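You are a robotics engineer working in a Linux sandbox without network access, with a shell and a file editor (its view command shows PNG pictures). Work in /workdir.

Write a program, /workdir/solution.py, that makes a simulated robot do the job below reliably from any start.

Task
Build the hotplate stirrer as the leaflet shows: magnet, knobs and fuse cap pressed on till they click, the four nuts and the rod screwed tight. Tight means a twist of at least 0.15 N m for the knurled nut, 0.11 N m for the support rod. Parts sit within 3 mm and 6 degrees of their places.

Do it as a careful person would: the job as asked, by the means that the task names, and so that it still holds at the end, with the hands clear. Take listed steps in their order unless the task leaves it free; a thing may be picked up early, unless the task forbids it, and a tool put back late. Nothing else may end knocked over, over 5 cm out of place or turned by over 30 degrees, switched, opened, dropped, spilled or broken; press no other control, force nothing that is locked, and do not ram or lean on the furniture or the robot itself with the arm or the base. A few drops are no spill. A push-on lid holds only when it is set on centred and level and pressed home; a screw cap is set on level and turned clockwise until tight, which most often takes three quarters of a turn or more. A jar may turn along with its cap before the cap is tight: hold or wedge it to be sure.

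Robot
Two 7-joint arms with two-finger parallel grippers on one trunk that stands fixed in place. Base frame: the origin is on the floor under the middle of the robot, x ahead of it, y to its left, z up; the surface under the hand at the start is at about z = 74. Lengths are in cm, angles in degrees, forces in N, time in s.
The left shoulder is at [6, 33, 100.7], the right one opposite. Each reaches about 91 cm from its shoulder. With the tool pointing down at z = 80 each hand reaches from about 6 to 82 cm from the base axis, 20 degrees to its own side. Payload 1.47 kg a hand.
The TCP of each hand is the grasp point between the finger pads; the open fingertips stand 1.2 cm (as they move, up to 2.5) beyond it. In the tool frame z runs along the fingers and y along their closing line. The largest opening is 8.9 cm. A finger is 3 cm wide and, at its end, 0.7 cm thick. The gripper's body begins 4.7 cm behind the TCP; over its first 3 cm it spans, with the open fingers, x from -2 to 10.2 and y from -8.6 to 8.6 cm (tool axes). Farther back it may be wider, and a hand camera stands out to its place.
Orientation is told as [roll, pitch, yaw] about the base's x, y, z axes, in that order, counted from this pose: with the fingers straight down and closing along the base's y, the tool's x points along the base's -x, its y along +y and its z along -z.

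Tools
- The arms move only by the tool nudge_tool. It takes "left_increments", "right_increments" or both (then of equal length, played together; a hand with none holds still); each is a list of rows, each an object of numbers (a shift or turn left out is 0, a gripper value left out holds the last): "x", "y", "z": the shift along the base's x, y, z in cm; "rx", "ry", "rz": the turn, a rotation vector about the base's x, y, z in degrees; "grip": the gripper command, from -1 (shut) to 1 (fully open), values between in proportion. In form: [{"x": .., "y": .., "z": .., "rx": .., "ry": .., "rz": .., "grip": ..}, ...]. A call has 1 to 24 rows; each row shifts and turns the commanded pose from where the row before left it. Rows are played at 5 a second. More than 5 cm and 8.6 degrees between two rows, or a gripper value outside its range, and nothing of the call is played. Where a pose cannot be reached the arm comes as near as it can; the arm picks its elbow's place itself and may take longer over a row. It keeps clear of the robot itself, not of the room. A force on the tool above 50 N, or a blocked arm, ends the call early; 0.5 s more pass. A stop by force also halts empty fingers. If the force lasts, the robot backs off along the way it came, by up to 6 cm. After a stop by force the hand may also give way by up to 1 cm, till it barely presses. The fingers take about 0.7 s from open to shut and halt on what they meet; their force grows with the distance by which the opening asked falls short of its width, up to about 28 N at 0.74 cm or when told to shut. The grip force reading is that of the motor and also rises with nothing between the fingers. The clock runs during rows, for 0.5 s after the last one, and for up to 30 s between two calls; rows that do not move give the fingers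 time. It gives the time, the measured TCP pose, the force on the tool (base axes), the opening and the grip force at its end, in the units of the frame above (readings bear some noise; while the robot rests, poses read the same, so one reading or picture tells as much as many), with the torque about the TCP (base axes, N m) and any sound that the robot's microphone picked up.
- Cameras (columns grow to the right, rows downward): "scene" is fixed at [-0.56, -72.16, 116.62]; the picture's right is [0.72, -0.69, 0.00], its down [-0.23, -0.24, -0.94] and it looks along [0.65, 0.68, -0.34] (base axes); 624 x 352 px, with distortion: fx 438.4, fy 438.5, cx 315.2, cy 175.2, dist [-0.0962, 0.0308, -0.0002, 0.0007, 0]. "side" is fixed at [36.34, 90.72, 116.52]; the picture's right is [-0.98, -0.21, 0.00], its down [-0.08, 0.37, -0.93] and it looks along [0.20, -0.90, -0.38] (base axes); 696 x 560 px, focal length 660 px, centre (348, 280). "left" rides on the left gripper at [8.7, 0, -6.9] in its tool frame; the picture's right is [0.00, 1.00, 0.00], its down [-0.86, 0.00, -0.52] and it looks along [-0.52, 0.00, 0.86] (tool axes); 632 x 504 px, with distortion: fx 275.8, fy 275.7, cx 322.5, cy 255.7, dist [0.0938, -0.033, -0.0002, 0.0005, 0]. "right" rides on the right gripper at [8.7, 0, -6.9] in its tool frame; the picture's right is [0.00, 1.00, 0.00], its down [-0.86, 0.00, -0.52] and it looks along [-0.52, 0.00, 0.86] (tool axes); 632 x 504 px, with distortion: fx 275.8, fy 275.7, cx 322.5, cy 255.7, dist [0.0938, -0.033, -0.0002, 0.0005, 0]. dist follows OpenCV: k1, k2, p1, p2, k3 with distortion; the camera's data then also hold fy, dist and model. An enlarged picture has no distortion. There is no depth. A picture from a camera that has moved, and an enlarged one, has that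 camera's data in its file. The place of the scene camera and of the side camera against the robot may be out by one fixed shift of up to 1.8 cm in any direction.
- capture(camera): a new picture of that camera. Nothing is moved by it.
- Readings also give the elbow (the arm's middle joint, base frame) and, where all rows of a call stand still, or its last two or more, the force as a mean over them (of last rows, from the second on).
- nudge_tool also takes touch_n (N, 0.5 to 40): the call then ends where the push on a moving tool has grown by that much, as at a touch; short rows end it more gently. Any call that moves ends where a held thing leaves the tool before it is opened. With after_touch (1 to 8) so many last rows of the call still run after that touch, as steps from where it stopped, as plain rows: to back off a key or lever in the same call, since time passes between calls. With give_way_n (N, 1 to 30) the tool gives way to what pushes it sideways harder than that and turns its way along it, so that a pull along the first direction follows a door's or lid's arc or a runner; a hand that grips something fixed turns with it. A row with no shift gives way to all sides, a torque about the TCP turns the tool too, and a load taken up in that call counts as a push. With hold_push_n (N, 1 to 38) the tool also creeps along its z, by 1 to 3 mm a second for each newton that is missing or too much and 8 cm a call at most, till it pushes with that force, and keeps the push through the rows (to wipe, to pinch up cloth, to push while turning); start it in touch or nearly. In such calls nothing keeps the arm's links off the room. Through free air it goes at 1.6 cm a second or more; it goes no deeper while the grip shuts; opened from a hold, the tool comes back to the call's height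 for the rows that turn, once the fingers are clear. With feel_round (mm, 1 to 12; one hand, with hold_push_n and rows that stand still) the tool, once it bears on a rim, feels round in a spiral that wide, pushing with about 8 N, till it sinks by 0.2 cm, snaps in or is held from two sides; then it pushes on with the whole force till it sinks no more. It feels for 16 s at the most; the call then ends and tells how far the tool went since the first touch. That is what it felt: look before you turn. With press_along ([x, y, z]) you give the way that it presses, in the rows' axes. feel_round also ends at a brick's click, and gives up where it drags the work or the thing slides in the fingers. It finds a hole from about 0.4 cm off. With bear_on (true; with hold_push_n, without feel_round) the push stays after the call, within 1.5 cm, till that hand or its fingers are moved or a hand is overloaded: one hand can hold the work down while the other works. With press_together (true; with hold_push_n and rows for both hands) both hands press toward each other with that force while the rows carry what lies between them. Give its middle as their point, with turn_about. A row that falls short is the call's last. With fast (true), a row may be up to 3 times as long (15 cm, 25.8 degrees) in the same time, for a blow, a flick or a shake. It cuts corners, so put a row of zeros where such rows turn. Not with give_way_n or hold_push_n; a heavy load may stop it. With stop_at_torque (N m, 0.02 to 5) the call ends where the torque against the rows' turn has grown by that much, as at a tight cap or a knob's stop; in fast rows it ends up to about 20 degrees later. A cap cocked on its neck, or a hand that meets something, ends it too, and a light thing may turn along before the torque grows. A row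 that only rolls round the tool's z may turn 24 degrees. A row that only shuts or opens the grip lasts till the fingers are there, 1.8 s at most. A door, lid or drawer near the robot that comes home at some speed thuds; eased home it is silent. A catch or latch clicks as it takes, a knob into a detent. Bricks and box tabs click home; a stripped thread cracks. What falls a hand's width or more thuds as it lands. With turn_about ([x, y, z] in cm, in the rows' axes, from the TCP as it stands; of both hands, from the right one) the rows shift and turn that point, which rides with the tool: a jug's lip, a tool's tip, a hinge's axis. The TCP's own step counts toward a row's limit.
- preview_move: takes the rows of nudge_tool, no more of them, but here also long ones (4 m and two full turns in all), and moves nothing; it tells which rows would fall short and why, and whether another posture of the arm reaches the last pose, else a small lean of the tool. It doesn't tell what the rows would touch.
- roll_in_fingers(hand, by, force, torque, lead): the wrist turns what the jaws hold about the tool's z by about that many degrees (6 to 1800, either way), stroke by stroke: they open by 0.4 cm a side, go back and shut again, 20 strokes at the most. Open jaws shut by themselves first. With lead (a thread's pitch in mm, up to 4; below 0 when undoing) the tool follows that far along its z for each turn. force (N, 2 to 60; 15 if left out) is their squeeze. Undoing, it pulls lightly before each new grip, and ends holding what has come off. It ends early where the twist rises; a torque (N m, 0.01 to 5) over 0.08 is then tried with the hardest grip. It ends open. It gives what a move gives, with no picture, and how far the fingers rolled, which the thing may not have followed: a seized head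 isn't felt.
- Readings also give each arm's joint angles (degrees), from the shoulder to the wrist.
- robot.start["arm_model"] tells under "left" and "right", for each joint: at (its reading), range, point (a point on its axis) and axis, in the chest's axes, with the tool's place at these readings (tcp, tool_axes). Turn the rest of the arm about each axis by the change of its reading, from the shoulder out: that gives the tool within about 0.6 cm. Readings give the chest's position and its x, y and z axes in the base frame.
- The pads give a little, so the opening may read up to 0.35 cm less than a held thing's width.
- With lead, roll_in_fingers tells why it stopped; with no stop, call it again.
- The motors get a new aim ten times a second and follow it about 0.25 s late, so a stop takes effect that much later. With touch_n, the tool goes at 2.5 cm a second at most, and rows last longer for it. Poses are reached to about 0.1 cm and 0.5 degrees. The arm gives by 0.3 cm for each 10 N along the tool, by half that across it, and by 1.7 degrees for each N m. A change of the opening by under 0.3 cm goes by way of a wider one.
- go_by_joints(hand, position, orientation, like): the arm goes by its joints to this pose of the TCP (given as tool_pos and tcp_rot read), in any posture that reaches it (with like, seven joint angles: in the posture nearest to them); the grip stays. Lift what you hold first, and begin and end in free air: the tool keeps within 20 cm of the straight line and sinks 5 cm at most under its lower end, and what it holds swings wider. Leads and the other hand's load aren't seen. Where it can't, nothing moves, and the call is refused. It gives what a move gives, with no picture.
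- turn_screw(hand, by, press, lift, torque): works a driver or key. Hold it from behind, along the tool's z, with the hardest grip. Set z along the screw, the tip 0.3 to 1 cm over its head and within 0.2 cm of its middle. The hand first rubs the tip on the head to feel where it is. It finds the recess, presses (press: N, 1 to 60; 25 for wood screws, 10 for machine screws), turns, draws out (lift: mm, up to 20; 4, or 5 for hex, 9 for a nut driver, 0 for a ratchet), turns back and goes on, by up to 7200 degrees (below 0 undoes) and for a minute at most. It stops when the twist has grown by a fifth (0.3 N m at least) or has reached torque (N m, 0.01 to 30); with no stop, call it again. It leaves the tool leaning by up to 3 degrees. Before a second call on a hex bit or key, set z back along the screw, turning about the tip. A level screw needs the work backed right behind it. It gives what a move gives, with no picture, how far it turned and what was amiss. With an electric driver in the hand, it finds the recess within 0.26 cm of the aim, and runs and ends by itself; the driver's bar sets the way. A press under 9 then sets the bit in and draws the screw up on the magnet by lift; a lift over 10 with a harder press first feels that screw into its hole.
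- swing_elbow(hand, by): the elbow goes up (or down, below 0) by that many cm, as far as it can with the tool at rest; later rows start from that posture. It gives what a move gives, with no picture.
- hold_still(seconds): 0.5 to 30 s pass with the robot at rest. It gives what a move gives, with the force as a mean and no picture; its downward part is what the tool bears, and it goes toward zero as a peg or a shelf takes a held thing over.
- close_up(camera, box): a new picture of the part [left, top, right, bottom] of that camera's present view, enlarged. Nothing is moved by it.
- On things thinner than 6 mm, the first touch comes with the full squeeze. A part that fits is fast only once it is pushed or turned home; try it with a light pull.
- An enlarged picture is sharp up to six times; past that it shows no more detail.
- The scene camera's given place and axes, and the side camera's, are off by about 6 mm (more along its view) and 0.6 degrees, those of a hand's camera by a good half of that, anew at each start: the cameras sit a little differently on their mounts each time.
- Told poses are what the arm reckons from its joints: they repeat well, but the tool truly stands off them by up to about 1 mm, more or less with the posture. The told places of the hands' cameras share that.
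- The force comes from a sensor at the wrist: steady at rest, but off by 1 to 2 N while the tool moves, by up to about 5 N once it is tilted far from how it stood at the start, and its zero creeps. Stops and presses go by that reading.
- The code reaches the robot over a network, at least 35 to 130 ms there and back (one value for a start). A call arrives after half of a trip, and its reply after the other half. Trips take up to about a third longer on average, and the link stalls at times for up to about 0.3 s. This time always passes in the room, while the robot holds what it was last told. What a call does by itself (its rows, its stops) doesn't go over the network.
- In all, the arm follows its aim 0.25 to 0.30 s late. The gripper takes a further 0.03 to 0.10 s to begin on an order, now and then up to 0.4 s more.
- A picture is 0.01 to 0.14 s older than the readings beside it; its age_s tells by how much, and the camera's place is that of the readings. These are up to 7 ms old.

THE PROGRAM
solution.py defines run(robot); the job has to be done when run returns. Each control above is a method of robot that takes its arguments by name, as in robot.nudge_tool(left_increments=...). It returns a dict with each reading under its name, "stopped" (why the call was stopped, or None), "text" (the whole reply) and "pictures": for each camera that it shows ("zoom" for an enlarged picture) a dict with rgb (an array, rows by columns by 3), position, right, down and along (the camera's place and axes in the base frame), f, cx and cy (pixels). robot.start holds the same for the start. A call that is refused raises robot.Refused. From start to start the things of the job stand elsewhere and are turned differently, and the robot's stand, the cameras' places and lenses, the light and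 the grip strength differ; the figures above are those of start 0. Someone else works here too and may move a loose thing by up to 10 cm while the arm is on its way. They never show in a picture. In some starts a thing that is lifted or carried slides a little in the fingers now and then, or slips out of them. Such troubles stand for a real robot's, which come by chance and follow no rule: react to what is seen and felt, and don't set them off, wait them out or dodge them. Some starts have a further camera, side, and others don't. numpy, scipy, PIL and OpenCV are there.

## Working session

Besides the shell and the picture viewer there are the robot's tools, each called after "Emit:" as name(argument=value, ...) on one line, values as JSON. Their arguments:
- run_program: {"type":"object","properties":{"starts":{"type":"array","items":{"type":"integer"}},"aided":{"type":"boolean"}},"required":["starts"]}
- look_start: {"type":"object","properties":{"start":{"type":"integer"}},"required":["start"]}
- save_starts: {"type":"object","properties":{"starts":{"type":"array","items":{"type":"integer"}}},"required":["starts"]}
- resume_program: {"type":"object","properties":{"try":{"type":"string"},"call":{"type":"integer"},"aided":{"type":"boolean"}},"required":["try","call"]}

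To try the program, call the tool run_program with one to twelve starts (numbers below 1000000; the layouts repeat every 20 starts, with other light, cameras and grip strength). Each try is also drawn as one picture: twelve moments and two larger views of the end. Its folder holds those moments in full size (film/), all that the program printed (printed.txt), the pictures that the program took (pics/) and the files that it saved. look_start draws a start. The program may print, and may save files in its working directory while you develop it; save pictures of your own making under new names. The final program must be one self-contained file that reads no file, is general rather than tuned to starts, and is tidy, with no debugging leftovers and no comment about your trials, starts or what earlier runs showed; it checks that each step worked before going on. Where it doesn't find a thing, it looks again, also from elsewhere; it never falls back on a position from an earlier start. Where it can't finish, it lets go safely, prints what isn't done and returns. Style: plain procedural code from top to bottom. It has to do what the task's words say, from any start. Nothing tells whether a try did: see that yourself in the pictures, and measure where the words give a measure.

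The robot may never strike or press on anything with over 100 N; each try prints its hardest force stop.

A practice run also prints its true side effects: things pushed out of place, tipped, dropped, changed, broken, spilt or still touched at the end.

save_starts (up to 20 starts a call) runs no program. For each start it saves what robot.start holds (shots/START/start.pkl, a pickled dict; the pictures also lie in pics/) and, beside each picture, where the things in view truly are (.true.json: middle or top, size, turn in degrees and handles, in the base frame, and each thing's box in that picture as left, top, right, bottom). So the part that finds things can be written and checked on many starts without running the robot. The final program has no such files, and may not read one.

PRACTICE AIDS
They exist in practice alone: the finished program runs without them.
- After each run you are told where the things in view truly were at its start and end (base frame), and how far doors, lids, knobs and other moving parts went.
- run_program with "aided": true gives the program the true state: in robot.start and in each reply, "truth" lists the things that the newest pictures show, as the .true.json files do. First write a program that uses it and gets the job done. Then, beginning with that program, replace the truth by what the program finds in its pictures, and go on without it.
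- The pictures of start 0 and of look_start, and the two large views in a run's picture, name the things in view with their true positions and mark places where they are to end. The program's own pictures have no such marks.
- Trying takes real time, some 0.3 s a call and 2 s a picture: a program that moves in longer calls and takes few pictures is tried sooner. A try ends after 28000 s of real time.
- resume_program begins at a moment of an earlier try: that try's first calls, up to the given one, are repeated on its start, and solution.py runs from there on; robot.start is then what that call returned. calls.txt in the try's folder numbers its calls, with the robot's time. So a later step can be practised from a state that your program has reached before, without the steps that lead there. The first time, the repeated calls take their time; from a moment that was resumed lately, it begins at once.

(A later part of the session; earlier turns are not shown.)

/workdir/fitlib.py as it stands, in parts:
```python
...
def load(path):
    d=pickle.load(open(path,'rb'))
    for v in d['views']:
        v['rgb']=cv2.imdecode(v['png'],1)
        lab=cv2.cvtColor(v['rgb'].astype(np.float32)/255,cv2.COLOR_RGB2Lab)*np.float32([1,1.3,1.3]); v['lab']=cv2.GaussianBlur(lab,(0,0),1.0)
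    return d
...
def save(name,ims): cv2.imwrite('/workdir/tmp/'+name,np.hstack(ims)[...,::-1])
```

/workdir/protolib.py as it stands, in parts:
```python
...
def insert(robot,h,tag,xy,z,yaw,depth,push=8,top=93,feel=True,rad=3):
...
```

```bash
cd /workdir; cat tmp/x_drop.py; for s in 100 101 102 103 104 107 108 125 126 129 130 151; do echo == $s; grep DROPPED runs/032_start$s/trace.txt; ls runs/032_start$s | tr '\n' ' '; done; cat src/20_fit.py
```

```text
def _run(robot):
    job = new_job(robot)
    rng = np.random.default_rng(int(abs(robot.start['left_tool_pos'][0] + robot.start['right_tool_pos'][1]) * 1000))
    for kind in ('fuse', 'rod'):
        thing = fetch(job, kind)
        move = plan(job, thing, grasps_of(kind, 35 if kind == 'fuse' else 0), [(0, p) for p in like_poses(kind, thing['pose'])])
        pick(job, thing, move); lift(job)
        hand = job['hand']; h = rng.uniform(3, 16) if kind == 'fuse' else rng.uniform(2, 9)
        shift_by(job, hand, [0, 0, h], 3.0)
        shift_by(job, hand, [0.6, -rng.uniform(0, 3), 0], 3.0)
        job['held'] = None
        play(job, hand, [grip_row(2.5)] + [{}] * 8)
        _log('DROPPED', kind, h, tool_of(job, hand)[:3, 3])
        shift_by(job, hand, [0, 0, 3], 3.0)
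        forget(job, thing)
    _pickle.dump({k: v for k, v in job.items() if k not in ('robot', 'views')}, open('job_drop.pkl', 'wb'))
    _look = look
    seen = []
    def look2(job, hand, *a, **k):
        v = _look(job, hand, *a, **k); seen.append(v); return v
    globals()['look'] = look2
    globals()['sightings'] = lambda *a: []
    survey(job); survey(job)
    slim = [dict({k: v[k] for k in ('camera', 'f', 'centre', 'hidden_by', 'tool', 'open')}, png=cv2.imencode('.jpg', v['rgb'], [cv2.IMWRITE_JPEG_QUALITY, 97])[1]) for v in seen]
    _pickle.dump(dict(views=slim), open('views.pkl', 'wb'))
== 100
[33 76 166] DROPPED fuse 4.3864507573139715 [50.57 25.36 85.9 ]
[47 97 194] DROPPED rod 5.631706658197838 [ 48.2   15.94 100.76]
calls.txt film film.png fits job_drop.pkl pics printed.txt solution.py trace.txt views.pkl == 101
[57 130 246] DROPPED fuse 9.159182114287796 [56.9  30.39 90.64]
[72 152 274] DROPPED rod 7.620398190842798 [ 55.04  22.26 102.74]
calls.txt film film.png fits job_drop.pkl pics printed.txt solution.py trace.txt views.pkl == 102
[31 76 172] DROPPED fuse 3.0685900161795736 [54.95 26.07 84.5 ]
[47 98 202] DROPPED rod 8.750492833601626 [ 53.14  18.43 103.94]
calls.txt film film.png fits job_drop.pkl pics printed.txt solution.py trace.txt views.pkl == 103
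[36 85 164] DROPPED fuse 7.799667724613337 [47.58 37.06 89.3 ]
[51 106 191] DROPPED rod 4.17286040104182 [45.78 27.72 99.29]
calls.txt film film.png fits job_drop.pkl pics printed.txt solution.py trace.txt views.pkl == 104
[34 79 145] DROPPED fuse 5.539237937524167 [43.14 17.44 87.03]
[48 100 170] DROPPED rod 6.654865109573826 [ 41.21  10.66 101.83]
calls.txt film film.png fits job_drop.pkl pics printed.txt solution.py trace.txt views.pkl == 107
[31 78 177] DROPPED fuse 6.676309648642745 [59.38 14.21 88.18]
[49 104 210] DROPPED rod 5.364411295108641 [ 57.59   7.34 100.54]
calls.txt film film.png fits job_drop.pkl pics printed.txt solution.py trace.txt views.pkl == 108
[34 79 164] DROPPED fuse 10.053616561874701 [61.55 22.75 91.53]
[46 98 190] DROPPED rod 3.6354988174768974 [59.51 16.31 98.8 ]
calls.txt film film.png fits job_drop.pkl pics printed.txt solution.py trace.txt views.pkl == 125
[31 78 150] DROPPED fuse 7.202592115403518 [53.29 24.34 88.69]
[43 97 177] DROPPED rod 6.714131676395926 [ 51.37  16.69 101.84]
calls.txt film film.png fits job_drop.pkl pics printed.txt solution.py trace.txt views.pkl == 126
[37 82 183] DROPPED fuse 14.558585345308432 [58.21 29.45 95.97]
[49 100 208] DROPPED rod 2.8012713053893465 [56.57 21.51 97.96]
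calls.txt film film.png fits job_drop.pkl pics printed.txt solution.py trace.txt views.pkl == 129
[35 75 170] DROPPED fuse 9.701043663038135 [52.35 23.52 91.14]
[51 98 200] DROPPED rod 8.265873860431089 [ 51.08  17.41 103.46]
calls.txt film film.png fits job_drop.pkl pics printed.txt solution.py trace.txt views.pkl == 130
[37 85 160] DROPPED fuse 10.5874943859488 [52.27 13.63 91.98]
[52 108 190] DROPPED rod 4.906752517344707 [ 50.29   3.77 100.  ]
calls.txt film film.png fits job_drop.pkl pics printed.txt solution.py trace.txt views.pkl == 151
[34 80 141] DROPPED fuse 11.823994237626795 [46.51 29.52 93.34]
[52 106 173] DROPPED rod 6.534749452214533 [ 44.57  19.9  101.62]
calls.txt film film.png fits job_drop.pkl pics printed.txt solution.py trace.txt views.pkl 
# ---------------------------------------------------------------- poses

def turn(vector):
    """Rotation matrix of a rotation vector."""
    return Rotation.from_rotvec(np.array(vector, float), degrees=True).as_matrix()


def turn_vector(matrix):
    return Rotation.from_matrix(matrix).as_rotvec(degrees=True)


def pose_of(position, axes=np.eye(3)):
    pose = np.eye(4)
    pose[:3, :3], pose[:3, 3] = axes, position
    return pose


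def flat_pose(x, y, z, yaw=0.0):
    return pose_of([x, y, z], turn([0, 0, yaw]))


def shifted(pose, shift):
    return pose_of(pose[:3, 3] + shift, pose[:3, :3])


def carry(pose, points):
    """Points given in the frame of a pose, in the base frame."""
    return np.asarray(points, float) @ pose[:3, :3].T + pose[:3, 3]


def local(pose, points):
    """Points of the base frame, in the frame of a pose."""
    return (np.asarray(points, float) - pose[:3, 3]) @ pose[:3, :3]


def heading(vector):
    return np.degrees(np.arctan2(vector[1], vector[0]))


def direction(angle):
    return np.array([np.cos(np.radians(angle)), np.sin(np.radians(angle)), 0.0])


def tilt_of(pose):
    return np.degrees(np.arccos(np.clip(pose[2, 2], -1, 1)))


def wrapped(angle, period=360.0):
    return (angle + period / 2) % period - period / 2


def gap(a, b):
    """Distance of two points, seen from above."""
    return np.hypot(a[0] - b[0], a[1] - b[1])


def middle_of(kind, pose):
    return carry(pose, [0, 0, BOUNDS[kind][5] / 2])


def centred(kind, middle, axes):
    """The pose of a thing with these axes whose middle is at the given point."""
    return pose_of(middle - axes[:, 2] * BOUNDS[kind][5] / 2, axes)


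def upright_along(axis):
    """Axes with z along the given one and y level."""
    return turn([0, 0, heading(axis)]) @ turn([0, np.degrees(np.arccos(np.clip(axis[2], -1, 1))), 0])


# ---------------------------------------------------------------- fitting shapes to pictures

def make_view(picture, mount_error=np.eye(4)):
    """A picture with its camera's pose, corrected by how the camera really sits."""
    told = pose_of(picture['position'], np.column_stack([picture['right'], picture['down'], picture['along']]))
    told[:3, :3] = Rotation.from_matrix(told[:3, :3]).as_matrix()
    rgb = np.asarray(picture['rgb'], np.uint8)
    lab = cv2.cvtColor(rgb.astype(np.float32) / 255, cv2.COLOR_RGB2Lab) * np.float32([1, 1.3, 1.3])
    return dict(camera=told @ mount_error, f=picture['f'], centre=np.array([picture['cx'], picture['cy']]),
                rgb=rgb, lab=cv2.GaussianBlur(lab, (0, 0), 1.0), hidden_by=[])


def project(view, points):
    """Pixels of points, and the pixels that a cm spans there."""
    seen = local(view['camera'], points)
    scale = view['f'] / np.maximum(seen[..., 2], 1.0)
    return seen[..., :2] * scale[..., None] + view['centre'], scale


def on_level(view, pixels, z):
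    """Where the rays through pixels meet the level z."""
    flat = (np.asarray(pixels, float) - view['centre']) / view['f']
    rays = np.concatenate([flat, np.ones_like(flat[..., :1])], -1) @ view['camera'][:3, :3].T
    eye = view['camera'][:3, 3]
    return eye + rays * ((z - eye[2]) / np.minimum(rays[..., 2:], -1e-3))


def sample(image, pixels):
    """Image values at a two-dimensional array of pixels."""
    return cv2.remap(image, pixels.astype(np.float32), None, cv2.INTER_LINEAR, borderMode=cv2.BORDER_REPLICATE)


def in_picture(view, pixels, border=3):
    rows, columns = view['rgb'].shape[:2]
    return ((pixels > border) & (pixels < [columns - 1 - border, rows - 1 - border])).all(-1)


def behind(shape, pose, points, eye, margin):
    """Which points the solids of a shape, grown by a margin, hide from the eye."""
    start = local(pose, points)
    ray = local(pose, eye) - start + 1e-9
    length = np.linalg.norm(ray, axis=1)
    hidden = np.zeros(len(start), bool)
    for x0, x1, y0, y1, z0, z1 in shape.get('blocks', ()):
        a = (np.array([x0, y0, z0]) - margin - start) / ray
        b = (np.array([x1, y1, z1]) + margin - start) / ray
        enter = np.maximum(np.minimum(a, b).max(1), 0.3 / length)
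        hidden |= enter < np.minimum(np.maximum(a, b).min(1), 1)
    for x, y, radius, z0, z1 in shape.get('posts', ()):
        off = start[:, :2] - [x, y]
        square = (ray[:, :2] ** 2).sum(1)
        middle = -(off * ray[:, :2]).sum(1) / square
        half = np.sqrt(np.maximum(middle ** 2 - ((off ** 2).sum(1) - (radius + margin) ** 2) / square, 0))
        a, b = (z0 - margin - start[:, 2]) / ray[:, 2], (z1 + margin - start[:, 2]) / ray[:, 2]
        enter = np.maximum(np.maximum(middle - half, np.minimum(a, b)), 0.3 / length)
        hidden |= enter < np.minimum(np.minimum(middle + half, np.maximum(a, b)), 1)
    return hidden


def outline(shape, eye):
    """Points and tangents along all the edges of a shape, for an eye given in the shape's frame."""
    step = shape['step']
    lines = [(np.array(line[:3], float), np.array(line[3:], float)) for line in shape.get('lines', ())]
    points, tangents = [], []
    for x, y, radius, z in shape.get('rings', ()):
        angle = np.linspace(0, 2 * np.pi, max(16, int(6.3 * radius / step)), endpoint=False)
        points.append(np.column_stack([x + radius * np.cos(angle), y + radius * np.sin(angle), 0 * angle + z]))
        tangents.append(np.column_stack([-np.sin(angle), np.cos(angle), 0 * angle]))
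    for x0, x1, y0, y1, z, corner in shape.get('frames', ()):
        lines += [(np.array([x0 + corner, y, z]), np.array([x1 - corner, y, z])) for y in (y0, y1)]
        lines += [(np.array([x, y0 + corner, z]), np.array([x, y1 - corner, z])) for x in (x0, x1)]
    for x, y, radius, z0, z1 in shape.get('posts', ()):
        toward = eye[:2] - [x, y]
        spread = np.degrees(np.arccos(min(1.0, radius / (np.hypot(*toward) + 1e-6))))
        for side in (-1, 1):
            foot = np.array([x, y, 0]) + radius * direction(heading(toward) + side * spread)
            lines.append((foot + [0, 0, z0], foot + [0, 0, z1]))
    for a, b in lines:
        count = max(3, int(np.linalg.norm(b - a) / step))
        points.append(a + np.outer((np.arange(count) + 0.5) / count, b - a))
        tangents.append(np.tile((b - a) / np.linalg.norm(b - a), (count, 1)))
    return np.concatenate(points), np.concatenate(tangents)


def visible_edges(view, shape, pose):
    """The edge points of a shape that a view can show, in the base frame, with their normals in the picture."""
    eye = view['camera'][:3, 3]
    points, tangents = outline(shape, local(pose, eye))
    points, tangents = carry(pose, points), tangents @ pose[:3, :3].T
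    pixels = project(view, points)[0]
    shown = in_picture(view, pixels) & ~behind(shape, pose, points, eye, -0.03)
    for other, other_pose in view['hidden_by']:
        shown &= ~behind(other, other_pose, points, eye, 0.1)
    along = project(view, points + 0.01 * tangents)[0] - pixels
    normals = along[:, ::-1] * [1, -1] / (np.linalg.norm(along, axis=1, keepdims=True) + 1e-12)
    return points[shown], normals[shown], shown


def nearest_edges(view, points, normals, reach):
    """For each point, how far along its normal the likeliest edge lies (cm), and how clear that edge is (0 to 1)."""
    pixels, scale = project(view, points)
    half = int(np.clip(2 * reach * np.median(scale), 3, 60))
    steps = np.arange(-half - 1, half + 2)
    line = pixels[:, None] + steps[:, None] * normals[:, None]
    across = 1.5 * normals[:, None, ::-1] * [1, -1]
    profile = (sample(view['lab'], line - across) + sample(view['lab'], line) + sample(view['lab'], line + across)) / 3
    slope = np.linalg.norm(profile[:, 2:] - profile[:, :-2], axis=2) / 2
    before, here, after = slope[:, :-2], slope[:, 1:-1], slope[:, 2:]
    nearness = np.exp(-0.5 * (steps[2:-2] / np.maximum(reach * scale, 1.5)[:, None]) ** 2)
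    merit = np.where((here >= before) & (here > after), here / (here + 1.5) * nearness, 0)
    pick = np.arange(len(points)), merit.argmax(1)
    bend = np.maximum(2 * here[pick] - before[pick] - after[pick], 1e-6)
    offset = steps[2:-2][pick[1]] + np.clip((after[pick] - before[pick]) / (2 * bend), -0.5, 0.5)
    clear = np.clip((here[pick] - 0.25) / 0.6, 0, 1) * (merit[pick] > 0)
    return offset / scale, clear


def edge_pulls(view, shape, pose, reach):
    """The edge points that a view shows; along what, how far and how surely it pulls each; and which lie on an edge."""
    points, normals, _ = visible_edges(view, shape, pose)
    if len(points) < 6:
        return np.zeros((0, 3)), np.zeros((0, 3)), np.zeros(0), np.zeros(0), np.zeros(0)
    offset, clear = nearest_edges(view, points, normals, reach)
    seen = local(view['camera'], points)
    push = np.column_stack([normals, -(normals * seen[:, :2]).sum(1) / seen[:, 2]]) @ view['camera'][:3, :3].T
    grain = max(shape['rough'], 0.8 / np.median(project(view, points)[1]))
    weight = clear / (1 + (offset / max(reach, grain)) ** 2) ** 2 / (1.5 * grain) ** 2
    return points, push, offset, weight, clear * (np.abs(offset) < 1.3 * grain)


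def fit(views, shape, guess, slack, reach=0.3, axes=np.eye(3)):
    """Moves a shape onto the edges in the views. Gives its pose, and the share of its edges that were found.

    slack tells how far the pose may be off the guess: three shifts and three turns, along the given axes.
    """
    pose = guess.copy()
    frame = np.kron(np.eye(2), axes.T)
    stiffness = frame.T @ np.diag(1 / np.r_[slack[:3], np.radians(slack[3:])] ** 2) @ frame
    for width in np.r_[np.geomspace(reach, shape['rough'], 7), [shape['rough']] * 2]:
        strain = np.r_[pose[:3, 3] - guess[:3, 3], np.radians(turn_vector(pose[:3, :3] @ guess[:3, :3].T))]
        points, push, offset, weight, found = map(np.concatenate, zip(*[edge_pulls(view, shape, pose, width) for view in views]))
        rows = np.column_stack([push, np.cross(points - pose[:3, 3], push)])
        step = np.linalg.solve(stiffness + rows.T @ (rows * weight[:, None]), rows.T @ (weight * offset) - stiffness @ strain)
        pose = pose_of(pose[:3, 3] + step[:3], turn(np.degrees(step[3:])) @ pose[:3, :3])
    return pose, (np.mean(found) if len(found) >= 15 else 0.0)


def best_fit(views, shape, guesses, slack, reach):
    return max((fit(views, shape, guess, slack, reach) for guess in guesses), key=lambda result: result[1])


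def fit_with_camera(views, shape, pose, certainty):
    """Fits a level shape of known height together with the camera's seat on its hand, which the views then take on.

    certainty is the inverse of the seat's covariance in the tool frame. Gives the pose and the new certainty.
    """
    strain = np.zeros(6)
    for width in np.geomspace(0.3, shape['rough'], 6):
        matrix, vector = np.eye(9), np.r_[-certainty @ strain, 0, 0, 0]
        matrix[:6, :6] = certainty
        for view in views:
            points, push, offset, weight, _ = edge_pulls(view, shape, pose, width)
            inner, against = local(view['tool'], points), -push @ view['tool'][:3, :3]
            rows = np.column_stack([against, np.cross(inner, against), push[:, :2], np.cross(points - pose[:3, 3], push)[:, 2]])
            weight = weight * 15 / max(len(points), 15)
            matrix, vector = matrix + rows.T @ (rows * weight[:, None]), vector + rows.T @ (weight * offset)
        step = np.linalg.solve(matrix, vector)
        strain += step[:6]
        pose = pose_of(pose[:3, 3] + [step[6], step[7], 0], turn([0, 0, np.degrees(step[8])]) @ pose[:3, :3])
        for view in views:
            view['camera'] = view['tool'] @ pose_of(step[:3], turn(np.degrees(step[3:6]))) @ np.linalg.solve(view['tool'], view['camera'])
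    return pose, np.linalg.inv(np.linalg.inv(matrix)[:6, :6])


def edge_field(view, blur):
    """The direction of the edges at each pixel, as a doubled angle, smeared over some pixels."""
    lab = cv2.GaussianBlur(view['lab'], (0, 0), max(0.5, blur / 3))
    dx, dy = cv2.Sobel(lab, -1, 1, 0, scale=0.125), cv2.Sobel(lab, -1, 0, 1, scale=0.125)
    xx, yy, xy = (dx * dx).sum(2), (dy * dy).sum(2), (dx * dy).sum(2)
    field = np.dstack([xx - yy, 2 * xy]) / (xx + yy + 0.5)[..., None]
    return cv2.GaussianBlur(field, (0, 0), blur)


def scan(view, shape, guesses, span, step):
    """Slides each guess over a level grid; gives the best place of each as (score, pose)."""
    scale = project(view, guesses[0][:3, 3])[1]
    field = edge_field(view, max(0.7, 0.5 * step * scale))
    ticks = np.arange(-span, span + step / 2, step)
    shifts = np.array([[x, y, 0] for x in ticks for y in ticks])
    results = []
    for guess in guesses:
        points, normals, _ = visible_edges(view, shape, guess)
        if len(points) < 10:
            results.append((0.0, guess))
            continue
        few = slice(None, None, 1 + len(points) // 200)
        points, normals = points[few], normals[few]
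        pixels = project(view, points + shifts[:, None])[0]
        doubled = np.column_stack([normals[:, 0] ** 2 - normals[:, 1] ** 2, 2 * normals[:, 0] * normals[:, 1]])
        scores = ((sample(field, pixels) * doubled).sum(2) * in_picture(view, pixels)).mean(1)
        results.append((scores.max(), shifted(guess, shifts[scores.argmax()])))
    return results


def best_of(results, count):
    """The poses of the best few (score, pose) pairs."""
    return [pose for _, pose in sorted(results, key=lambda result: -result[0])[:count]]


def scan_together(views, shape, guesses, span, step):
    """Scans every view, and sets each guess where the rays to its best places meet."""
    middle = np.array([0, 0, bounds_of(shape)[5] / 2])
    results = []
    for guess, found in zip(guesses, zip(*[scan(view, shape, guesses, span, step) for view in views])):
        matrix = np.diag([0, 0, 0.002])
        vector = matrix @ carry(guess, middle)
        for view, (_, pose) in zip(views, found):
            ray = carry(pose, middle) - view['camera'][:3, 3]
            across = np.eye(3) - np.outer(ray, ray) / (ray @ ray)
            matrix, vector = matrix + across, vector + across @ carry(pose, middle)
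        shift = np.linalg.solve(matrix, vector) - carry(guess, middle)
        results.append((np.mean([score for score, _ in found]), shifted(guess, shift)))
    return results
```

```bash
cd /workdir; cat fitlib.py; cat > tmp/m_drop.py <<'E'
from PIL import Image
import glob
S=[100,101,102,103,104,107,108,125,126,129,130,151]
import sys; sys.path.insert(0,'/workdir')
import fitlib as F, numpy as np
ims=[]
for s in S:
    d=F.load(f'runs/032_start{s}/views.pkl')
    v=d['views']
    if s==100: print(len(v), v[0]['rgb'].shape)
    ims.append(Image.fromarray(v[0]['rgb']))
W,H=ims[0].size
M=Image.new('RGB',(4*480,3*383))
for i,im in enumerate(ims): M.paste(im.resize((480,383)),(i%4*480,i//4*383))
M.save('tmp/m_drop.png')
E
python3 tmp/m_drop.py
```

```text
import pickle, numpy as np, cv2, glob
src=''.join(open(f).read() for f in sorted(glob.glob('/workdir/src/*.py')))
exec(src)
np.set_printoptions(precision=2,suppress=True,linewidth=200)
def load(path):
    d=pickle.load(open(path,'rb'))
    for v in d['views']:
        v['rgb']=cv2.imdecode(v['png'],1)
        lab=cv2.cvtColor(v['rgb'].astype(np.float32)/255,cv2.COLOR_RGB2Lab)*np.float32([1,1.3,1.3]); v['lab']=cv2.GaussianBlur(lab,(0,0),1.0)
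    return d
def draw(view,shape,pose,size=None):
    im=(255*(view['rgb']/255.)**.7).astype(np.uint8)
    P,N,_=visible_edges(view,shape,pose)
    if len(P)>=3:
        off,cl=nearest_edges(view,P,N,shape['rough']); px,sc=project(view,P)
        for p,o,c,s in zip(px,off,cl,sc):
            cv2.circle(im,tuple(int(v) for v in np.round(p*8)),9,(0,255,0) if c>.5 and abs(o)<1.3*max(shape['rough'],.8/s) else (255,0,255),-1,cv2.LINE_AA,3)
    return im if size is None else cv2.resize(im,size,interpolation=cv2.INTER_AREA)
def save(name,ims): cv2.imwrite('/workdir/tmp/'+name,np.hstack(ims)[...,::-1])
14 (504, 632, 3)
```

View /workdir/tmp/m_drop.png

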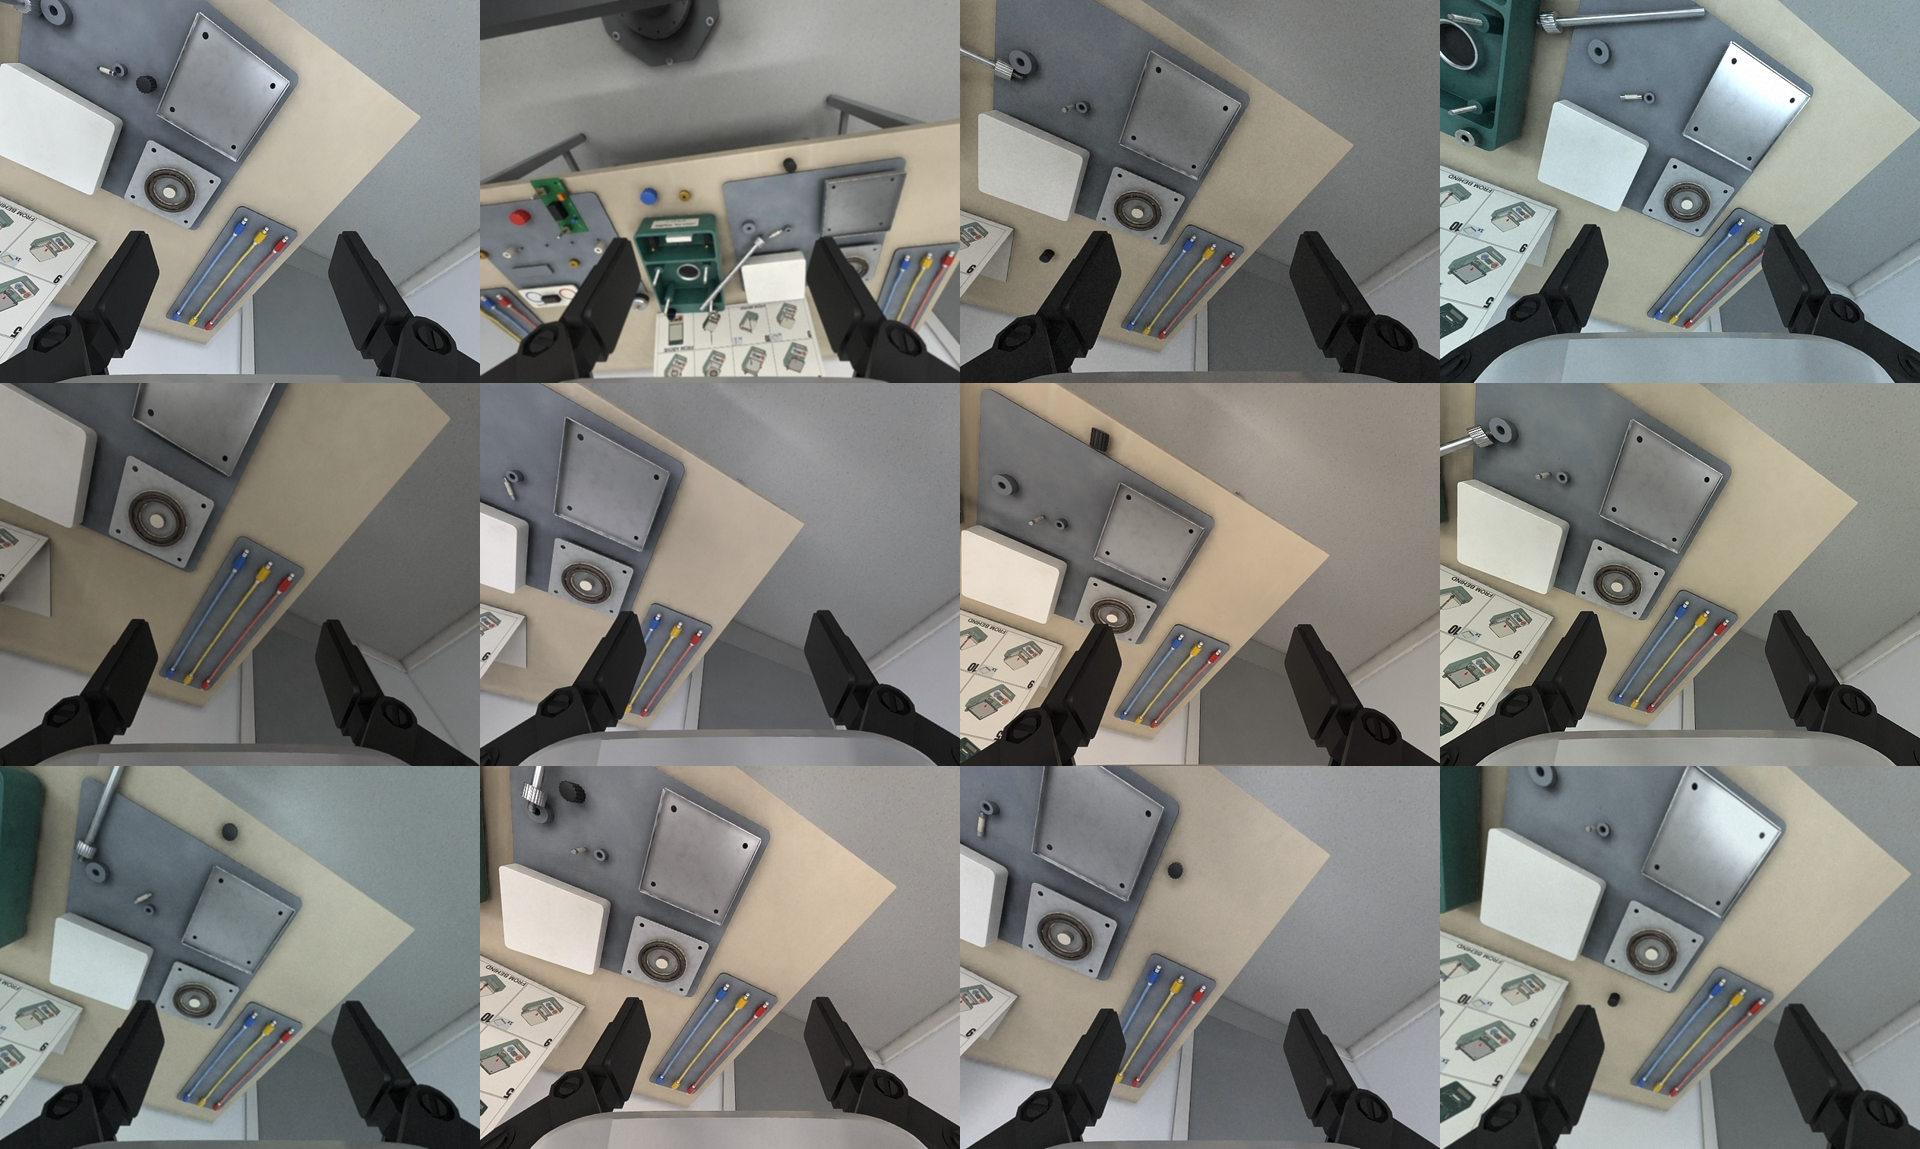

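```bash
cd /workdir; for r in runs/02[6-9]_* runs/03[01]_*; do if grep -q "left the fingers" $r/trace.txt 2>/dev/null; then echo "== $r"; grep -n -B7 "left the fingers" $r/trace.txt | cut -c1-190 | grep -E "pick|lift|travel|left the|put_in|nudge" | tail -8; fi; done | head -120
```

```text
== runs/026_start172
335-[282 521 1054]    . nudge 11 {'touch_n': 4} r [62.96, -20.76, 77.25] [-15.2, -0.4, -92.2] F[0.2, -0.6, -0.3] T[0.1, 0.02, -0.03] w4.21/0 q[-4, 49, 21, 79, -13, 70, -69]  
336-[283 522 1056]    . nudge 1  r [62.95, -20.77, 77.15] [-15.4, 0.1, -92.8] F[0.0, -0.8, -0.2] T[0.12, -0.01, -0.04] w4.21/0 q[-4, 49, 21, 79, -12, 70, -69]  
337-[284 523 1057]    . nudge 1  r [62.94, -20.76, 77.14] [-15.4, 0.1, -92.7] F[0.15, -0.76, -0.27] T[0.1, 0.02, -0.03] w2.91/28 q[-4, 49, 21, 79, -12, 70, -69]  
338-[284 523 1057] lift
339-[285 525 1060]    . nudge 5 {'touch_n': 9} r [62.97, -20.77, 79.11] [-15.3, 0.1, -92.7] F[0.2, -0.7, -0.8] T[0.1, 0.03, -0.03] w2.91/29 q[-4, 47, 21, 78, -12, 72, -69]  
340-[285 525 1060] put_in ('blue knob', -9.6, -4.62, 6.2, 7.4, 16)
341-[286 528 1065]    . nudge 16  r [46.73, -14.22, 88.07] [-7.4, 0.7, -86.7] F[-0.2, 0.9, 0.0] T[-0.06, -0.04, 0.01] w0.00/22 q[-9, 8, 33, 122, -1, 57, -68] stopped in row 12 (right hand): 
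342:[286 528 1065] TROUBLE in build_in RuntimeError('the blue knob has left the fingers')
== runs/026_start176
354-[293 537 1077]    . nudge 10 {'touch_n': 4} l [58.09, 38.46, 79.05] [0.4, 0.0, 89.8] F[-0.2, 0.5, 0.6] T[-0.07, -0.02, -0.01] w1.80/0 q[-2, 25, -4, 115, 3, 40, -98]  
355-[294 538 1079]    . nudge 1  l [58.04, 38.4, 78.98] [-0.2, -0.1, 89.8] F[0.4, -0.2, 1.2] T[-0.04, 0.01, -0.01] w1.75/0 q[-2, 24, -4, 116, 3, 39, -98]  
356-[295 539 1081]    . nudge 1  l [58.01, 38.41, 78.97] [-0.1, -0.1, 89.8] F[-0.1, 0.09, 0.66] T[-0.08, 0.05, -0.03] w0.15/24 q[-2, 24, -4, 116, 3, 39, -98]  
357-[295 539 1081] lift
358-[296 541 1085]    . nudge 5 {'touch_n': 9} l [58.0, 38.41, 81.0] [-0.3, -0.1, 89.8] F[-0.1, 0.2, -0.8] T[-0.04, -0.05, -0.01] w0.15/24 q[-2, 22, -5, 116, 2, 42, -98]  
359-[296 541 1085] put_in ('shield', 2.11, 0, 5.8, 9.33, 4)
360-[297 544 1090]    . nudge 22  l [57.95, 38.41, 100.78] [-0.6, -0.2, 89.8] F[-0.2, -0.1, 1.1] T[0.02, -0.02, 0.0] w0.00/23 q[-2, 8, -4, 100, 1, 71, -96] stopped in row 9 (left hand): the 
361:[297 544 1090] TROUBLE in build_in RuntimeError('the shield has left the fingers')
== runs/026_start179
905-[765 1368 3439]    . nudge 11 {'touch_n': 4} r [58.8, -22.61, 77.31] [0.1, 0.4, -43.7] F[0.4, 0.1, 0.1] T[-0.01, 0.07, 0.0] w3.29/0 q[-7, 30, 19, 112, -14, 40, -116]  
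906-[766 1369 3440]    . nudge 1  r [58.8, -22.62, 77.33] [0.2, -0.3, -44.2] F[0.3, 0.0, 0.3] T[0.01, 0.05, 0.0] w3.29/0 q[-7, 30, 19, 112, -15, 39, -114]  
907-[767 1370 3442]    . nudge 1  r [58.79, -22.61, 77.32] [0.2, -0.3, -44.2] F[0.44, 0.09, 0.36] T[0.01, 0.08, 0.0] w2.17/28 q[-7, 30, 19, 112, -15, 39, -114]  
908-[767 1370 3442] lift
909-[768 1372 3445]    . nudge 5 {'touch_n': 9} r [58.75, -22.59, 79.32] [0.2, -0.3, -44.2] F[0.3, 0.3, -0.4] T[-0.04, 0.06, 0.0] w2.17/28 q[-7, 28, 20, 112, -14, 42, -115]  
910-[768 1372 3445] put_in ('nut', -2.89, -5.0, 8.3, 9.33, 4)
911-[769 1374 3449]    . nudge 13  r [57.7, -20.56, 87.27] [0.2, -0.1, -40.6] F[-0.5, 0.1, 0.1] T[-0.02, -0.01, 0.02] w0.00/23 q[-8, 19, 24, 111, -10, 52, -119] stopped in row 7 (right hand)
912:[769 1374 3449] TROUBLE in build_in RuntimeError('the nut has left the fingers')
== runs/029_start1007
788-[666 1157 2881]    . nudge 1  r [53.06, -35.6, 77.66] [0.1, -35.0, -64.0] F[-1.5, -0.1, -1.2] T[-0.05, -0.24, 0.11] w3.35/0 q[-18, 20, 26, 132, -74, 43, -48]  
789-[667 1158 2882]    . nudge 1  r [53.19, -35.61, 77.78] [0.1, -35.1, -64.0] F[-1.5, -0.4, -1.3] T[-0.02, -0.24, 0.12] w3.35/0 q[-18, 20, 26, 132, -74, 43, -48]  
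790-[668 1159 2885]    . nudge 1  r [53.19, -35.61, 77.79] [0.1, -35.1, -64.0] F[-1.43, -0.19, -1.11] T[-0.03, -0.23, 0.11] w2.21/28 q[-18, 20, 26, 132, -74, 43, -48]  
791-[668 1159 2885] lift
792-[669 1161 2888]    . nudge 5 {'touch_n': 9} r [53.18, -35.58, 79.79] [0.2, -35.1, -64.0] F[-1.4, -0.2, -1.4] T[-0.04, -0.23, 0.1] w2.21/28 q[-19, 17, 27, 133, -70, 43, -52]  
794-[670 1164 2896]    . nudge 16  r [52.54, -38.08, 79.79] [21.3, 33.3, -100.0] F[-0.6, -1.2, -0.4] T[0.18, -0.09, 0.05] w0.00/23 q[-93, 48, 67, 143, -35, 9, -77] stopped in row 13 (right h
795:[670 1164 2896] TROUBLE in build_in RuntimeError('the nut has left the fingers')
== runs/031_start1020
807-[653 1188 2593]    . nudge 1  r [65.13, -15.02, 77.4] [-0.1, 0.2, 144.7] F[0.2, 0.1, 0.0] T[-0.02, 0.03, 0.0] w3.23/0 q[22, 42, -6, 90, 6, 48, 49]  
808-[654 1189 2594]    . nudge 1  r [65.08, -15.12, 77.25] [-0.1, 0.1, 144.7] F[0.3, 0.2, -0.1] T[-0.01, 0.05, -0.01] w3.23/0 q[22, 42, -6, 90, 6, 48, 49]  
809-[655 1190 2596]    . nudge 1  r [65.08, -15.11, 77.27] [-0.1, 0.1, 144.7] F[0.31, 0.2, -0.09] T[-0.01, 0.05, -0.02] w2.12/26 q[22, 42, -6, 90, 6, 48, 49]  
810-[655 1190 2596] lift
811-[656 1192 2599]    . nudge 5 {'touch_n': 9} r [65.06, -15.11, 79.23] [-0.1, 0.1, 144.7] F[0.1, 0.1, -0.5] T[-0.02, 0.02, -0.01] w2.12/26 q[22, 40, -6, 90, 5, 50, 49]  
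812-[656 1192 2599] put_in ('nut', -2.89, -5.0, 8.3, 9.33, 4)
813-[657 1195 2604]    . nudge 13  r [48.6, -5.71, 87.3] [0.2, 0.0, 165.2] F[-0.7, 1.8, -0.2] T[-0.17, -0.05, 0.0] w0.00/21 q[32, 13, 0, 117, 0, 50, 48] stopped in row 12 (right hand): the h
814:[657 1195 2604] TROUBLE in build_in RuntimeError('the nut has left the fingers')
== runs/031_start1023
561-[452 821 1571]    . nudge 1  l [59.16, 50.68, 79.46] [0.0, 0.4, 91.8] F[0.6, 1.3, 2.3] T[-0.16, -0.05, 0.0] w2.68/0 q[19, 39, -43, 104, 34, 50, -129]  
562-[453 822 1573]    . nudge 1  l [59.11, 50.66, 79.46] [0.2, 0.4, 91.8] F[-0.93, 0.82, 3.4] T[-0.16, -0.02, 0.02] w2.00/28 q[19, 39, -43, 104, 34, 51, -129]  
563-[453 822 1573] lift
564-[454 824 1576]    . nudge 5 {'touch_n': 9} l [59.14, 50.69, 81.37] [0.1, 0.4, 91.8] F[-0.4, 0.9, -2.1] T[-0.13, -0.07, 0.0] w2.00/28 q[20, 37, -44, 104, 32, 52, -128]  
565-[454 824 1576] put_in ('heater', 2.11, 0, 7.95, 9.33, 6)
566-[455 829 1584]    . nudge 22  l [43.43, 13.55, 100.29] [0.2, -0.2, 90.5] F[-0.6, 1.2, -2.3] T[-0.18, -0.09, 0.0] w2.00/28 q[60, -12, -30, 122, -6, 69, -57]  
567-[456 830 1587]    . nudge 6  l [43.54, 13.57, 91.75] [0.1, 0.1, 91.0] F[0.3, 1.0, -0.1] T[-0.15, 0.02, 0.0] w0.00/23 q[58, -6, -30, 132, -4, 54, -59] stopped in row 5 (left hand): the he
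568:[456 830 1587] TROUBLE in build_in RuntimeError('the heater has left the fingers')
== runs/031_start1028
897-[704 1263 2477]    . nudge 1  r [70.64, -27.16, 77.42] [0.3, -0.1, -120.1] F[0.5, 0.0, -0.1] T[0.0, 0.08, -0.01] w3.28/0 q[10, 48, -6, 79, 5, 53, -58]  
898-[705 1264 2477]    . nudge 1  r [70.6, -27.24, 77.28] [-0.4, 0.3, -120.6] F[0.6, 0.1, 0.1] T[-0.01, 0.11, -0.01] w3.28/0 q[9, 48, -6, 79, 6, 53, -58]  
899-[706 1265 2479]    . nudge 1  r [70.6, -27.23, 77.3] [-0.4, 0.3, -120.6] F[0.7, -0.17, 0.1] T[0.05, 0.1, -0.01] w2.04/28 q[9, 48, -6, 79, 6, 53, -58]  
900-[706 1265 2479] lift
901-[707 1267 2482]    . nudge 5 {'touch_n': 9} r [70.64, -27.27, 79.34] [-0.4, 0.2, -120.6] F[0.4, 0.0, 0.3] T[0.0, 0.08, -0.02] w2.04/0 q[9, 46, -6, 78, 6, 56, -58]  
902-[707 1267 2482] put_in ('nut', -2.89, 5.0, 8.3, 9.33, 4)
903-[708 1268 2483]    . nudge 19  r [70.82, -27.24, 82.69] [0.2, 0.7, -120.6] F[1.1, -0.2, 2.9] T[0.03, 0.17, -0.02] w0.00/22 q[9, 44, -6, 78, 5, 58, -57] stopped in row 3 (right hand): the
904:[708 1268 2483] TROUBLE in build_in RuntimeError('the nut has left the fingers')
== runs/031_start1031
107-[95 201 431]    . nudge 1  r [47.45, -37.38, 77.79] [0.1, 0.1, -170.3] F[0.4, 0.4, 0.0] T[-0.06, 0.07, 0.0] w2.83/0 q[0, 11, -6, 140, 2, 29, -17]  
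108-[96 201 432]    . nudge 1  r [47.45, -37.49, 77.8] [-0.1, -0.4, -170.4] F[0.2, 0.2, -0.3] T[-0.04, 0.03, 0.0] w2.83/0 q[0, 11, -6, 140, 2, 30, -18]  
109-[97 202 434]    . nudge 1  r [47.47, -37.47, 77.9] [-0.1, -0.4, -170.4] F[0.23, 0.57, -0.5] T[-0.1, 0.04, 0.01] w1.81/28 q[0, 11, -6, 140, 2, 30, -18]  
110-[97 202 434] lift
111-[98 204 438]    . nudge 5 {'touch_n': 9} r [47.5, -37.5, 79.87] [-0.1, -0.3, -170.4] F[-0.1, 0.3, -0.5] T[-0.04, -0.02, -0.01] w1.81/27 q[0, 8, -6, 139, 2, 34, -17]  
112-[98 204 438] put_in ('board', -9.0, 0, 3.6, 4.5, 6)
113-[99 208 445]    . nudge 19  r [35.1, 5.78, 88.48] [-0.2, 0.1, -86.0] F[0.4, -0.2, -0.4] T[0.04, 0.05, 0.0] w0.00/22 q[31, 9, 22, 121, -4, 51, -38]  
114:[99 208 446] TROUBLE in build_in RuntimeError('the board has left the fingers')
== runs/031_start1033
130-[124 271 538]    . nudge 1  r [80.83, 2.48, 78.26] [-0.1, 35.0, -152.2] F[-0.1, 0.5, -0.7] T[-0.03, -0.08, -0.03] w5.71/0 q[25, 70, 1, 52, 3, 23, -5]  
131-[125 272 539]    . nudge 1  r [80.72, 2.59, 78.41] [-0.1, 35.1, -152.7] F[-0.7, 0.2, -0.2] T[-0.03, -0.12, -0.03] w5.71/0 q[25, 70, 0, 53, 3, 23, -4]  
132-[126 274 542]    . nudge 1  r [80.69, 2.56, 78.32] [-0.1, 34.9, -152.7] F[-0.5, 0.29, -0.36] T[0.0, -0.07, 0.0] w4.32/28 q[25, 70, 0, 53, 3, 23, -4]  
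133-[126 274 542] lift
134-[127 275 544]    . nudge 5 {'touch_n': 9} r [80.72, 2.56, 80.33] [-0.1, 34.9, -152.7] F[-0.8, 0.0, -2.3] T[0.02, -0.15, -0.02] w4.32/28 q[25, 67, 0, 54, 3, 24, -4]  
135-[127 275 544] put_in ('motor', 2.11, 0, 1.4, 2.3, 8)
136-[128 277 547]    . nudge 14  r [76.08, 1.32, 86.86] [0.1, 34.4, -148.4] F[-1.3, 0.1, -2.4] T[0.04, -0.28, -0.05] w0.00/22 q[24, 48, 2, 76, 5, 21, -11] stopped in row 8 (right hand): the 
137:[128 277 547] TROUBLE in build_in RuntimeError('the motor has left the fingers')
== runs/031_start1038
313-[252 445 909]    . nudge 1  l [56.25, 38.01, 82.49] [-0.2, 0.1, 88.8] F[-0.3, 0.6, 0.0] T[-0.08, -0.05, 0.0] w1.80/0 q[33, 23, -41, 119, 22, 45, -112]  
314-[253 448 912]    . nudge 11 {'touch_n': 4} l [56.26, 38.03, 78.98] [-0.1, 0.1, 89.3] F[0.0, 0.6, 0.1] T[-0.09, -0.01, 0.01] w1.80/0 q[31, 27, -38, 119, 26, 41, -114]  
315-[254 449 914]    . nudge 1  l [56.24, 38.04, 78.94] [-0.1, 0.1, 89.3] F[-0.21, 0.85, 0.09] T[-0.11, -0.02, -0.01] w0.16/19 q[31, 27, -38, 119, 26, 41, -114]  
316-[254 449 914] lift
317-[255 451 917]    . nudge 5 {'touch_n': 9} l [56.26, 37.99, 80.99] [0.1, 0.0, 89.3] F[0.0, 0.5, -1.0] T[-0.07, -0.05, 0.0] w0.16/19 q[32, 25, -39, 119, 23, 44, -112]  
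318-[255 451 917] put_in ('shield', 2.11, 0, 5.8, 9.33, 4)
319-[256 454 923]    . nudge 23  l [55.88, 32.72, 99.89] [-0.2, 0.2, 78.9] F[-0.5, -1.1, 0.5] T[0.07, -0.06, 0.01] w0.00/19 q[40, 6, -41, 106, 4, 69, -104] stopped in row 12 (left hand): the
320:[256 454 923] TROUBLE in build_in RuntimeError('the shield has left the fingers')
```

```bash
cd /workdir; for r in runs/029_* runs/031_* runs/032_*; do echo "$r $(stat -c %y $r/trace.txt | cut -c12-19) $(stat -c %y $r/solution.py | cut -c12-19) $(grep -o '^\[[0-9 ]*\]' $r/trace.txt | tail -1)"; done; cat dev_shim.py | head -80
```

```text
runs/029_start1000 10:32:47 09:09:05 [996 1860 5019]
runs/029_start1002 10:29:25 09:08:09 [934 1666 4875]
runs/029_start1003 10:30:46 09:10:13 [969 1782 4831]
runs/029_start1004 10:40:38 09:10:06 [1113 1964 5430]
runs/029_start1007 10:29:40 09:09:06 [1009 1807 4832]
runs/029_start1008 09:48:36 09:08:07 [565 1031 2428]
runs/029_start1009 10:36:40 09:09:04 [1006 1742 5254]
runs/029_start1010 10:25:33 09:10:03 [869 1599 4527]
runs/029_start1012 10:22:15 09:09:07 [857 1473 4386]
runs/029_start1013 10:23:57 09:10:09 [893 1619 4427]
runs/029_start1017 10:24:03 09:08:09 [875 1563 4553]
runs/029_start1019 10:29:57 09:08:09 [901 1621 4908]
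runs/031_start1020 12:13:09 11:07:50 [926 1742 3917]
runs/031_start1021 12:08:09 11:07:47 [839 1537 3621]
runs/031_start1023 12:08:00 11:06:00 [883 1620 3719]
runs/031_start1025 12:08:04 11:05:59 [848 1544 3724]
runs/031_start1026 12:09:02 11:07:50 [887 1638 3670]
runs/031_start1028 12:14:24 11:07:00 [1123 2037 4042]
runs/031_start1031 12:08:42 11:06:58 [940 1714 3703]
runs/031_start1033 12:13:38 11:05:58 [964 1740 4059]
runs/031_start1034 12:11:01 11:06:59 [898 1614 3840]
runs/031_start1035 12:10:15 11:07:00 [989 1704 3793]
runs/031_start1036 11:27:08 11:05:57 [409 735 1270]
runs/031_start1038 12:01:52 11:07:49 [775 1434 3242]
runs/032_start100 12:33:32 12:28:55 [81 162 274]
runs/032_start101 12:34:09 12:28:15 [105 214 352]
runs/032_start102 12:33:01 12:28:15 [81 162 283]
runs/032_start103 12:33:32 12:28:58 [85 172 272]
runs/032_start104 12:31:54 12:27:36 [82 164 257]
runs/032_start107 12:33:11 12:28:16 [83 172 293]
runs/032_start108 12:33:32 12:28:56 [80 164 273]
runs/032_start125 12:32:01 12:27:36 [77 162 265]
runs/032_start126 12:33:09 12:28:18 [83 164 290]
runs/032_start129 12:33:37 12:28:55 [85 163 280]
runs/032_start130 12:32:15 12:27:35 [86 175 279]
runs/032_start151 12:31:56 12:27:35 [86 172 261]


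# ======== development shim (not part of the final program)
import time as _time, pickle as _pickle, os as _os, sys as _sys
np.set_printoptions(precision=2, suppress=True, linewidth=220)
_T0 = _time.time(); _D = dict(calls=0, t=0.0, n=0, log=open('trace.txt', 'w'), truth={})
_NAME = {'housing':'hotplate housing','top':'white top plate','board':'circuit board','panel':'control panel','motor':'stirrer motor','magnet':'ring magnet','red knob':'red knob','blue knob':'blue knob','cap':'fuse cap','spacer':'ceramic spacer','shield':'heat shield','heater':'heater plate','fuse':'fuse'}
def _log(*a):
    print('[%d %.0f %.0f]' % (_D['calls'], _D['t'], _time.time() - _T0), *a, file=_D['log'], flush=True)
class _Robot:
    def __init__(self, robot): self.r = robot; self.start = robot.start; self.Refused = robot.Refused
    def __getattr__(self, name):
        def call(**kw):
            try: reply = getattr(self.r, name)(**kw)
            except self.r.Refused as e:
                _log('REFUSED', name, e); raise
            if reply.get('time_s', 0) > CAP: raise KeyError('robot time cap')
            _D['calls'] += 1; _D['t'] = reply.get('time_s', _D['t'])
            if 'truth' in reply: _D['truth'] = reply['truth']
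            extra = [l[:170] for l in reply['text'].split('\n') if not l.startswith(('left', 'right', 'time', 'chest', 'stopped', 'stops so'))]
            if name != 'close_up':
                hs = [h for h in ('left', 'right') if h + '_increments' in kw or kw.get('hand') == h]
                n = len(kw.get(hs[0] + '_increments', [])) if hs else 0
                opts = {k: (np.round(v, 1).tolist() if isinstance(v, list) else v) for k, v in kw.items() if not k.endswith('increments') and k not in ('press_along', 'like')}
                _log('   .', name[:5], n, opts or '', *['%s %s %s F%s T%s w%.2f/%.0f q%s' % (h[0], reply[h + '_tool_pos'], reply[h + '_tcp_rot'], reply.get(h + '_mean force', reply[h + '_ft_force']), reply[h + '_torque'], reply[h + '_width'], reply[h + '_finger_force'], [round(q) for q in reply[h + '_joint angles']]) for h in hs], (reply['stopped'] or '')[:90], extra or '')
            return reply
        return call
def _pp(kind, pose):
    return '%s yaw %.1f tilt %.1f' % (middle_of(kind, pose), heading(pose[:3, 0]), tilt_of(pose))
def _kind(shape): return next((k for k, s in SHAPES.items() if s is shape), None)
def _draw(view, shape, pose):
    im = (255 * (view['rgb'] / 255.) ** .7).astype(np.uint8)
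    P, N, _ = visible_edges(view, shape, pose)
    if len(P) >= 3:
        off, cl = nearest_edges(view, P, N, shape['rough']); px, sc = project(view, P)
        for p, o, c, s in zip(px, off, cl, sc):
            cv2.circle(im, tuple(int(v) for v in np.round(p * 8)), 11, (0, 255, 0) if c > .5 and abs(o) < 1.3 * max(shape['rough'], .8 / s) else (255, 0, 255), -1, cv2.LINE_AA, 3)
    return cv2.resize(im, (474, 378), interpolation=cv2.INTER_AREA)
def _report(tag, views, kind, guess, pose, support, extra=None):
    _D['n'] += 1
    tr = [t for t in _D['truth'] if t['name'] == _NAME.get(kind)]
    tr = min(tr, key=lambda t: gap(t['centre'], middle_of(kind, pose))) if tr else None
    _log(tag, '#%d' % _D['n'], kind, _pp(kind, pose), 'support %.2f' % support, 'moved', middle_of(kind, pose) - guess, ('TRUE %s %.0f T%.0f' % (tr['centre'], wrapped(tr['yaw'] + 90), tr['tilt'])) if tr else '')
    _os.makedirs('fits', exist_ok=True)
    cv2.imwrite('fits/%03d_%s_%s.jpg' % (_D['n'], tag, kind.replace(' ', '')), np.hstack([_draw(v, SHAPES[kind], pose) for v in views])[..., ::-1])
    slim = [dict({k: v[k] for k in ('camera', 'f', 'centre', 'hidden_by', 'tool')}, png=cv2.imencode('.jpg', v['rgb'], [cv2.IMWRITE_JPEG_QUALITY, 96])[1]) for v in views]
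    _pickle.dump(dict(tag=tag, kind=kind, views=slim, guess=guess, pose=pose, support=support, truth=tr, extra=extra), open('fits/%03d.pkl' % _D['n'], 'wb'))
_fit, _measure = fit, measure
def fit(views, shape, guess, slack, reach=0.3, axes=np.eye(3)):
    pose, support = _fit(views, shape, guess, slack, reach, axes); who = _sys._getframe(1).f_code.co_name
    if who in ('check_hold', 'seen_home', 'lower_plate', 'track_housing', 'off_centre'):
        _report(who, views, _kind(shape), middle_of(_kind(shape), guess), pose, support, (guess, slack, reach, axes))
    return pose, support
_best_fit = best_fit
def best_fit(views, shape, guesses, slack, reach):
    pose, support = _best_fit(views, shape, guesses, slack, reach)
    if _sys._getframe(1).f_code.co_name == 'track_housing':
        _log('   other', _pp('housing', pose), 'support %.2f' % support)
    return pose, support
def measure(views, kind, middle, span):
    pose, support = _measure(views, kind, middle, span)
    if _sys._getframe(1).f_code.co_name == 'inspect': _report('inspect', views, kind, middle, pose, support)
    return pose, support
def _wrap(name, after=None):
    inner = globals()[name]
    def outer(job, *a, **k):
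        t0 = _time.process_time()
        if not after: _log(name, *[x['kind'] if isinstance(x, dict) and 'kind' in x else x for x in a if isinstance(x, (str, tuple)) or (isinstance(x, dict) and 'kind' in x)])
        try: out = inner(job, *a, **k)
        except Exception as e:
            if name in ('build_in', 'set_housing', 'recover'): _log('TROUBLE in', name, repr(e))
            raise
        if after: _log(name, after(job, out, *a), 'cpu %.1f' % (_time.process_time() - t0))
        return out
    globals()[name] = outer
for _n in ('pick', 'lift', 'put_in', 'set_down', 'let_go', 'screw_down', 'press_home', 'recover', 'build_in', 'set_housing', 'carry_top', 'ease', 'set_aside', 'tighten_nut', 'tighten_rod', 'nudge_top', 'forget'): _wrap(_n)
_wrap('off_centre', lambda job, out, *a: out)
_wrap('plan', lambda job, m, *a: m and '%s cost %.1f lean %.0f drop %.2f take %s w%.0f put %s w%.0f' % (m['hand'], m['cost'], 180 - tilt_of(m['grasp']['pose']), m['grasp']['drop'], m['take'][:3, 3], winding(job, m['hand'], m['take']), m['put'][:3, 3], winding(job, m['hand'], m['put'])))
_wrap('survey', lambda job, out: ' '.join('%s(%.0f,%.0f)' % (t['kind'], *t['pose'][:2, 3]) for t in job['things'] if 'seat' not in t) + ' calibrated %s' % job['calibrated'])
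_wrap('housing_place', lambda job, out: out[:2, 3] - things_of(job, 'housing')[0]['pose'][:2, 3])
```

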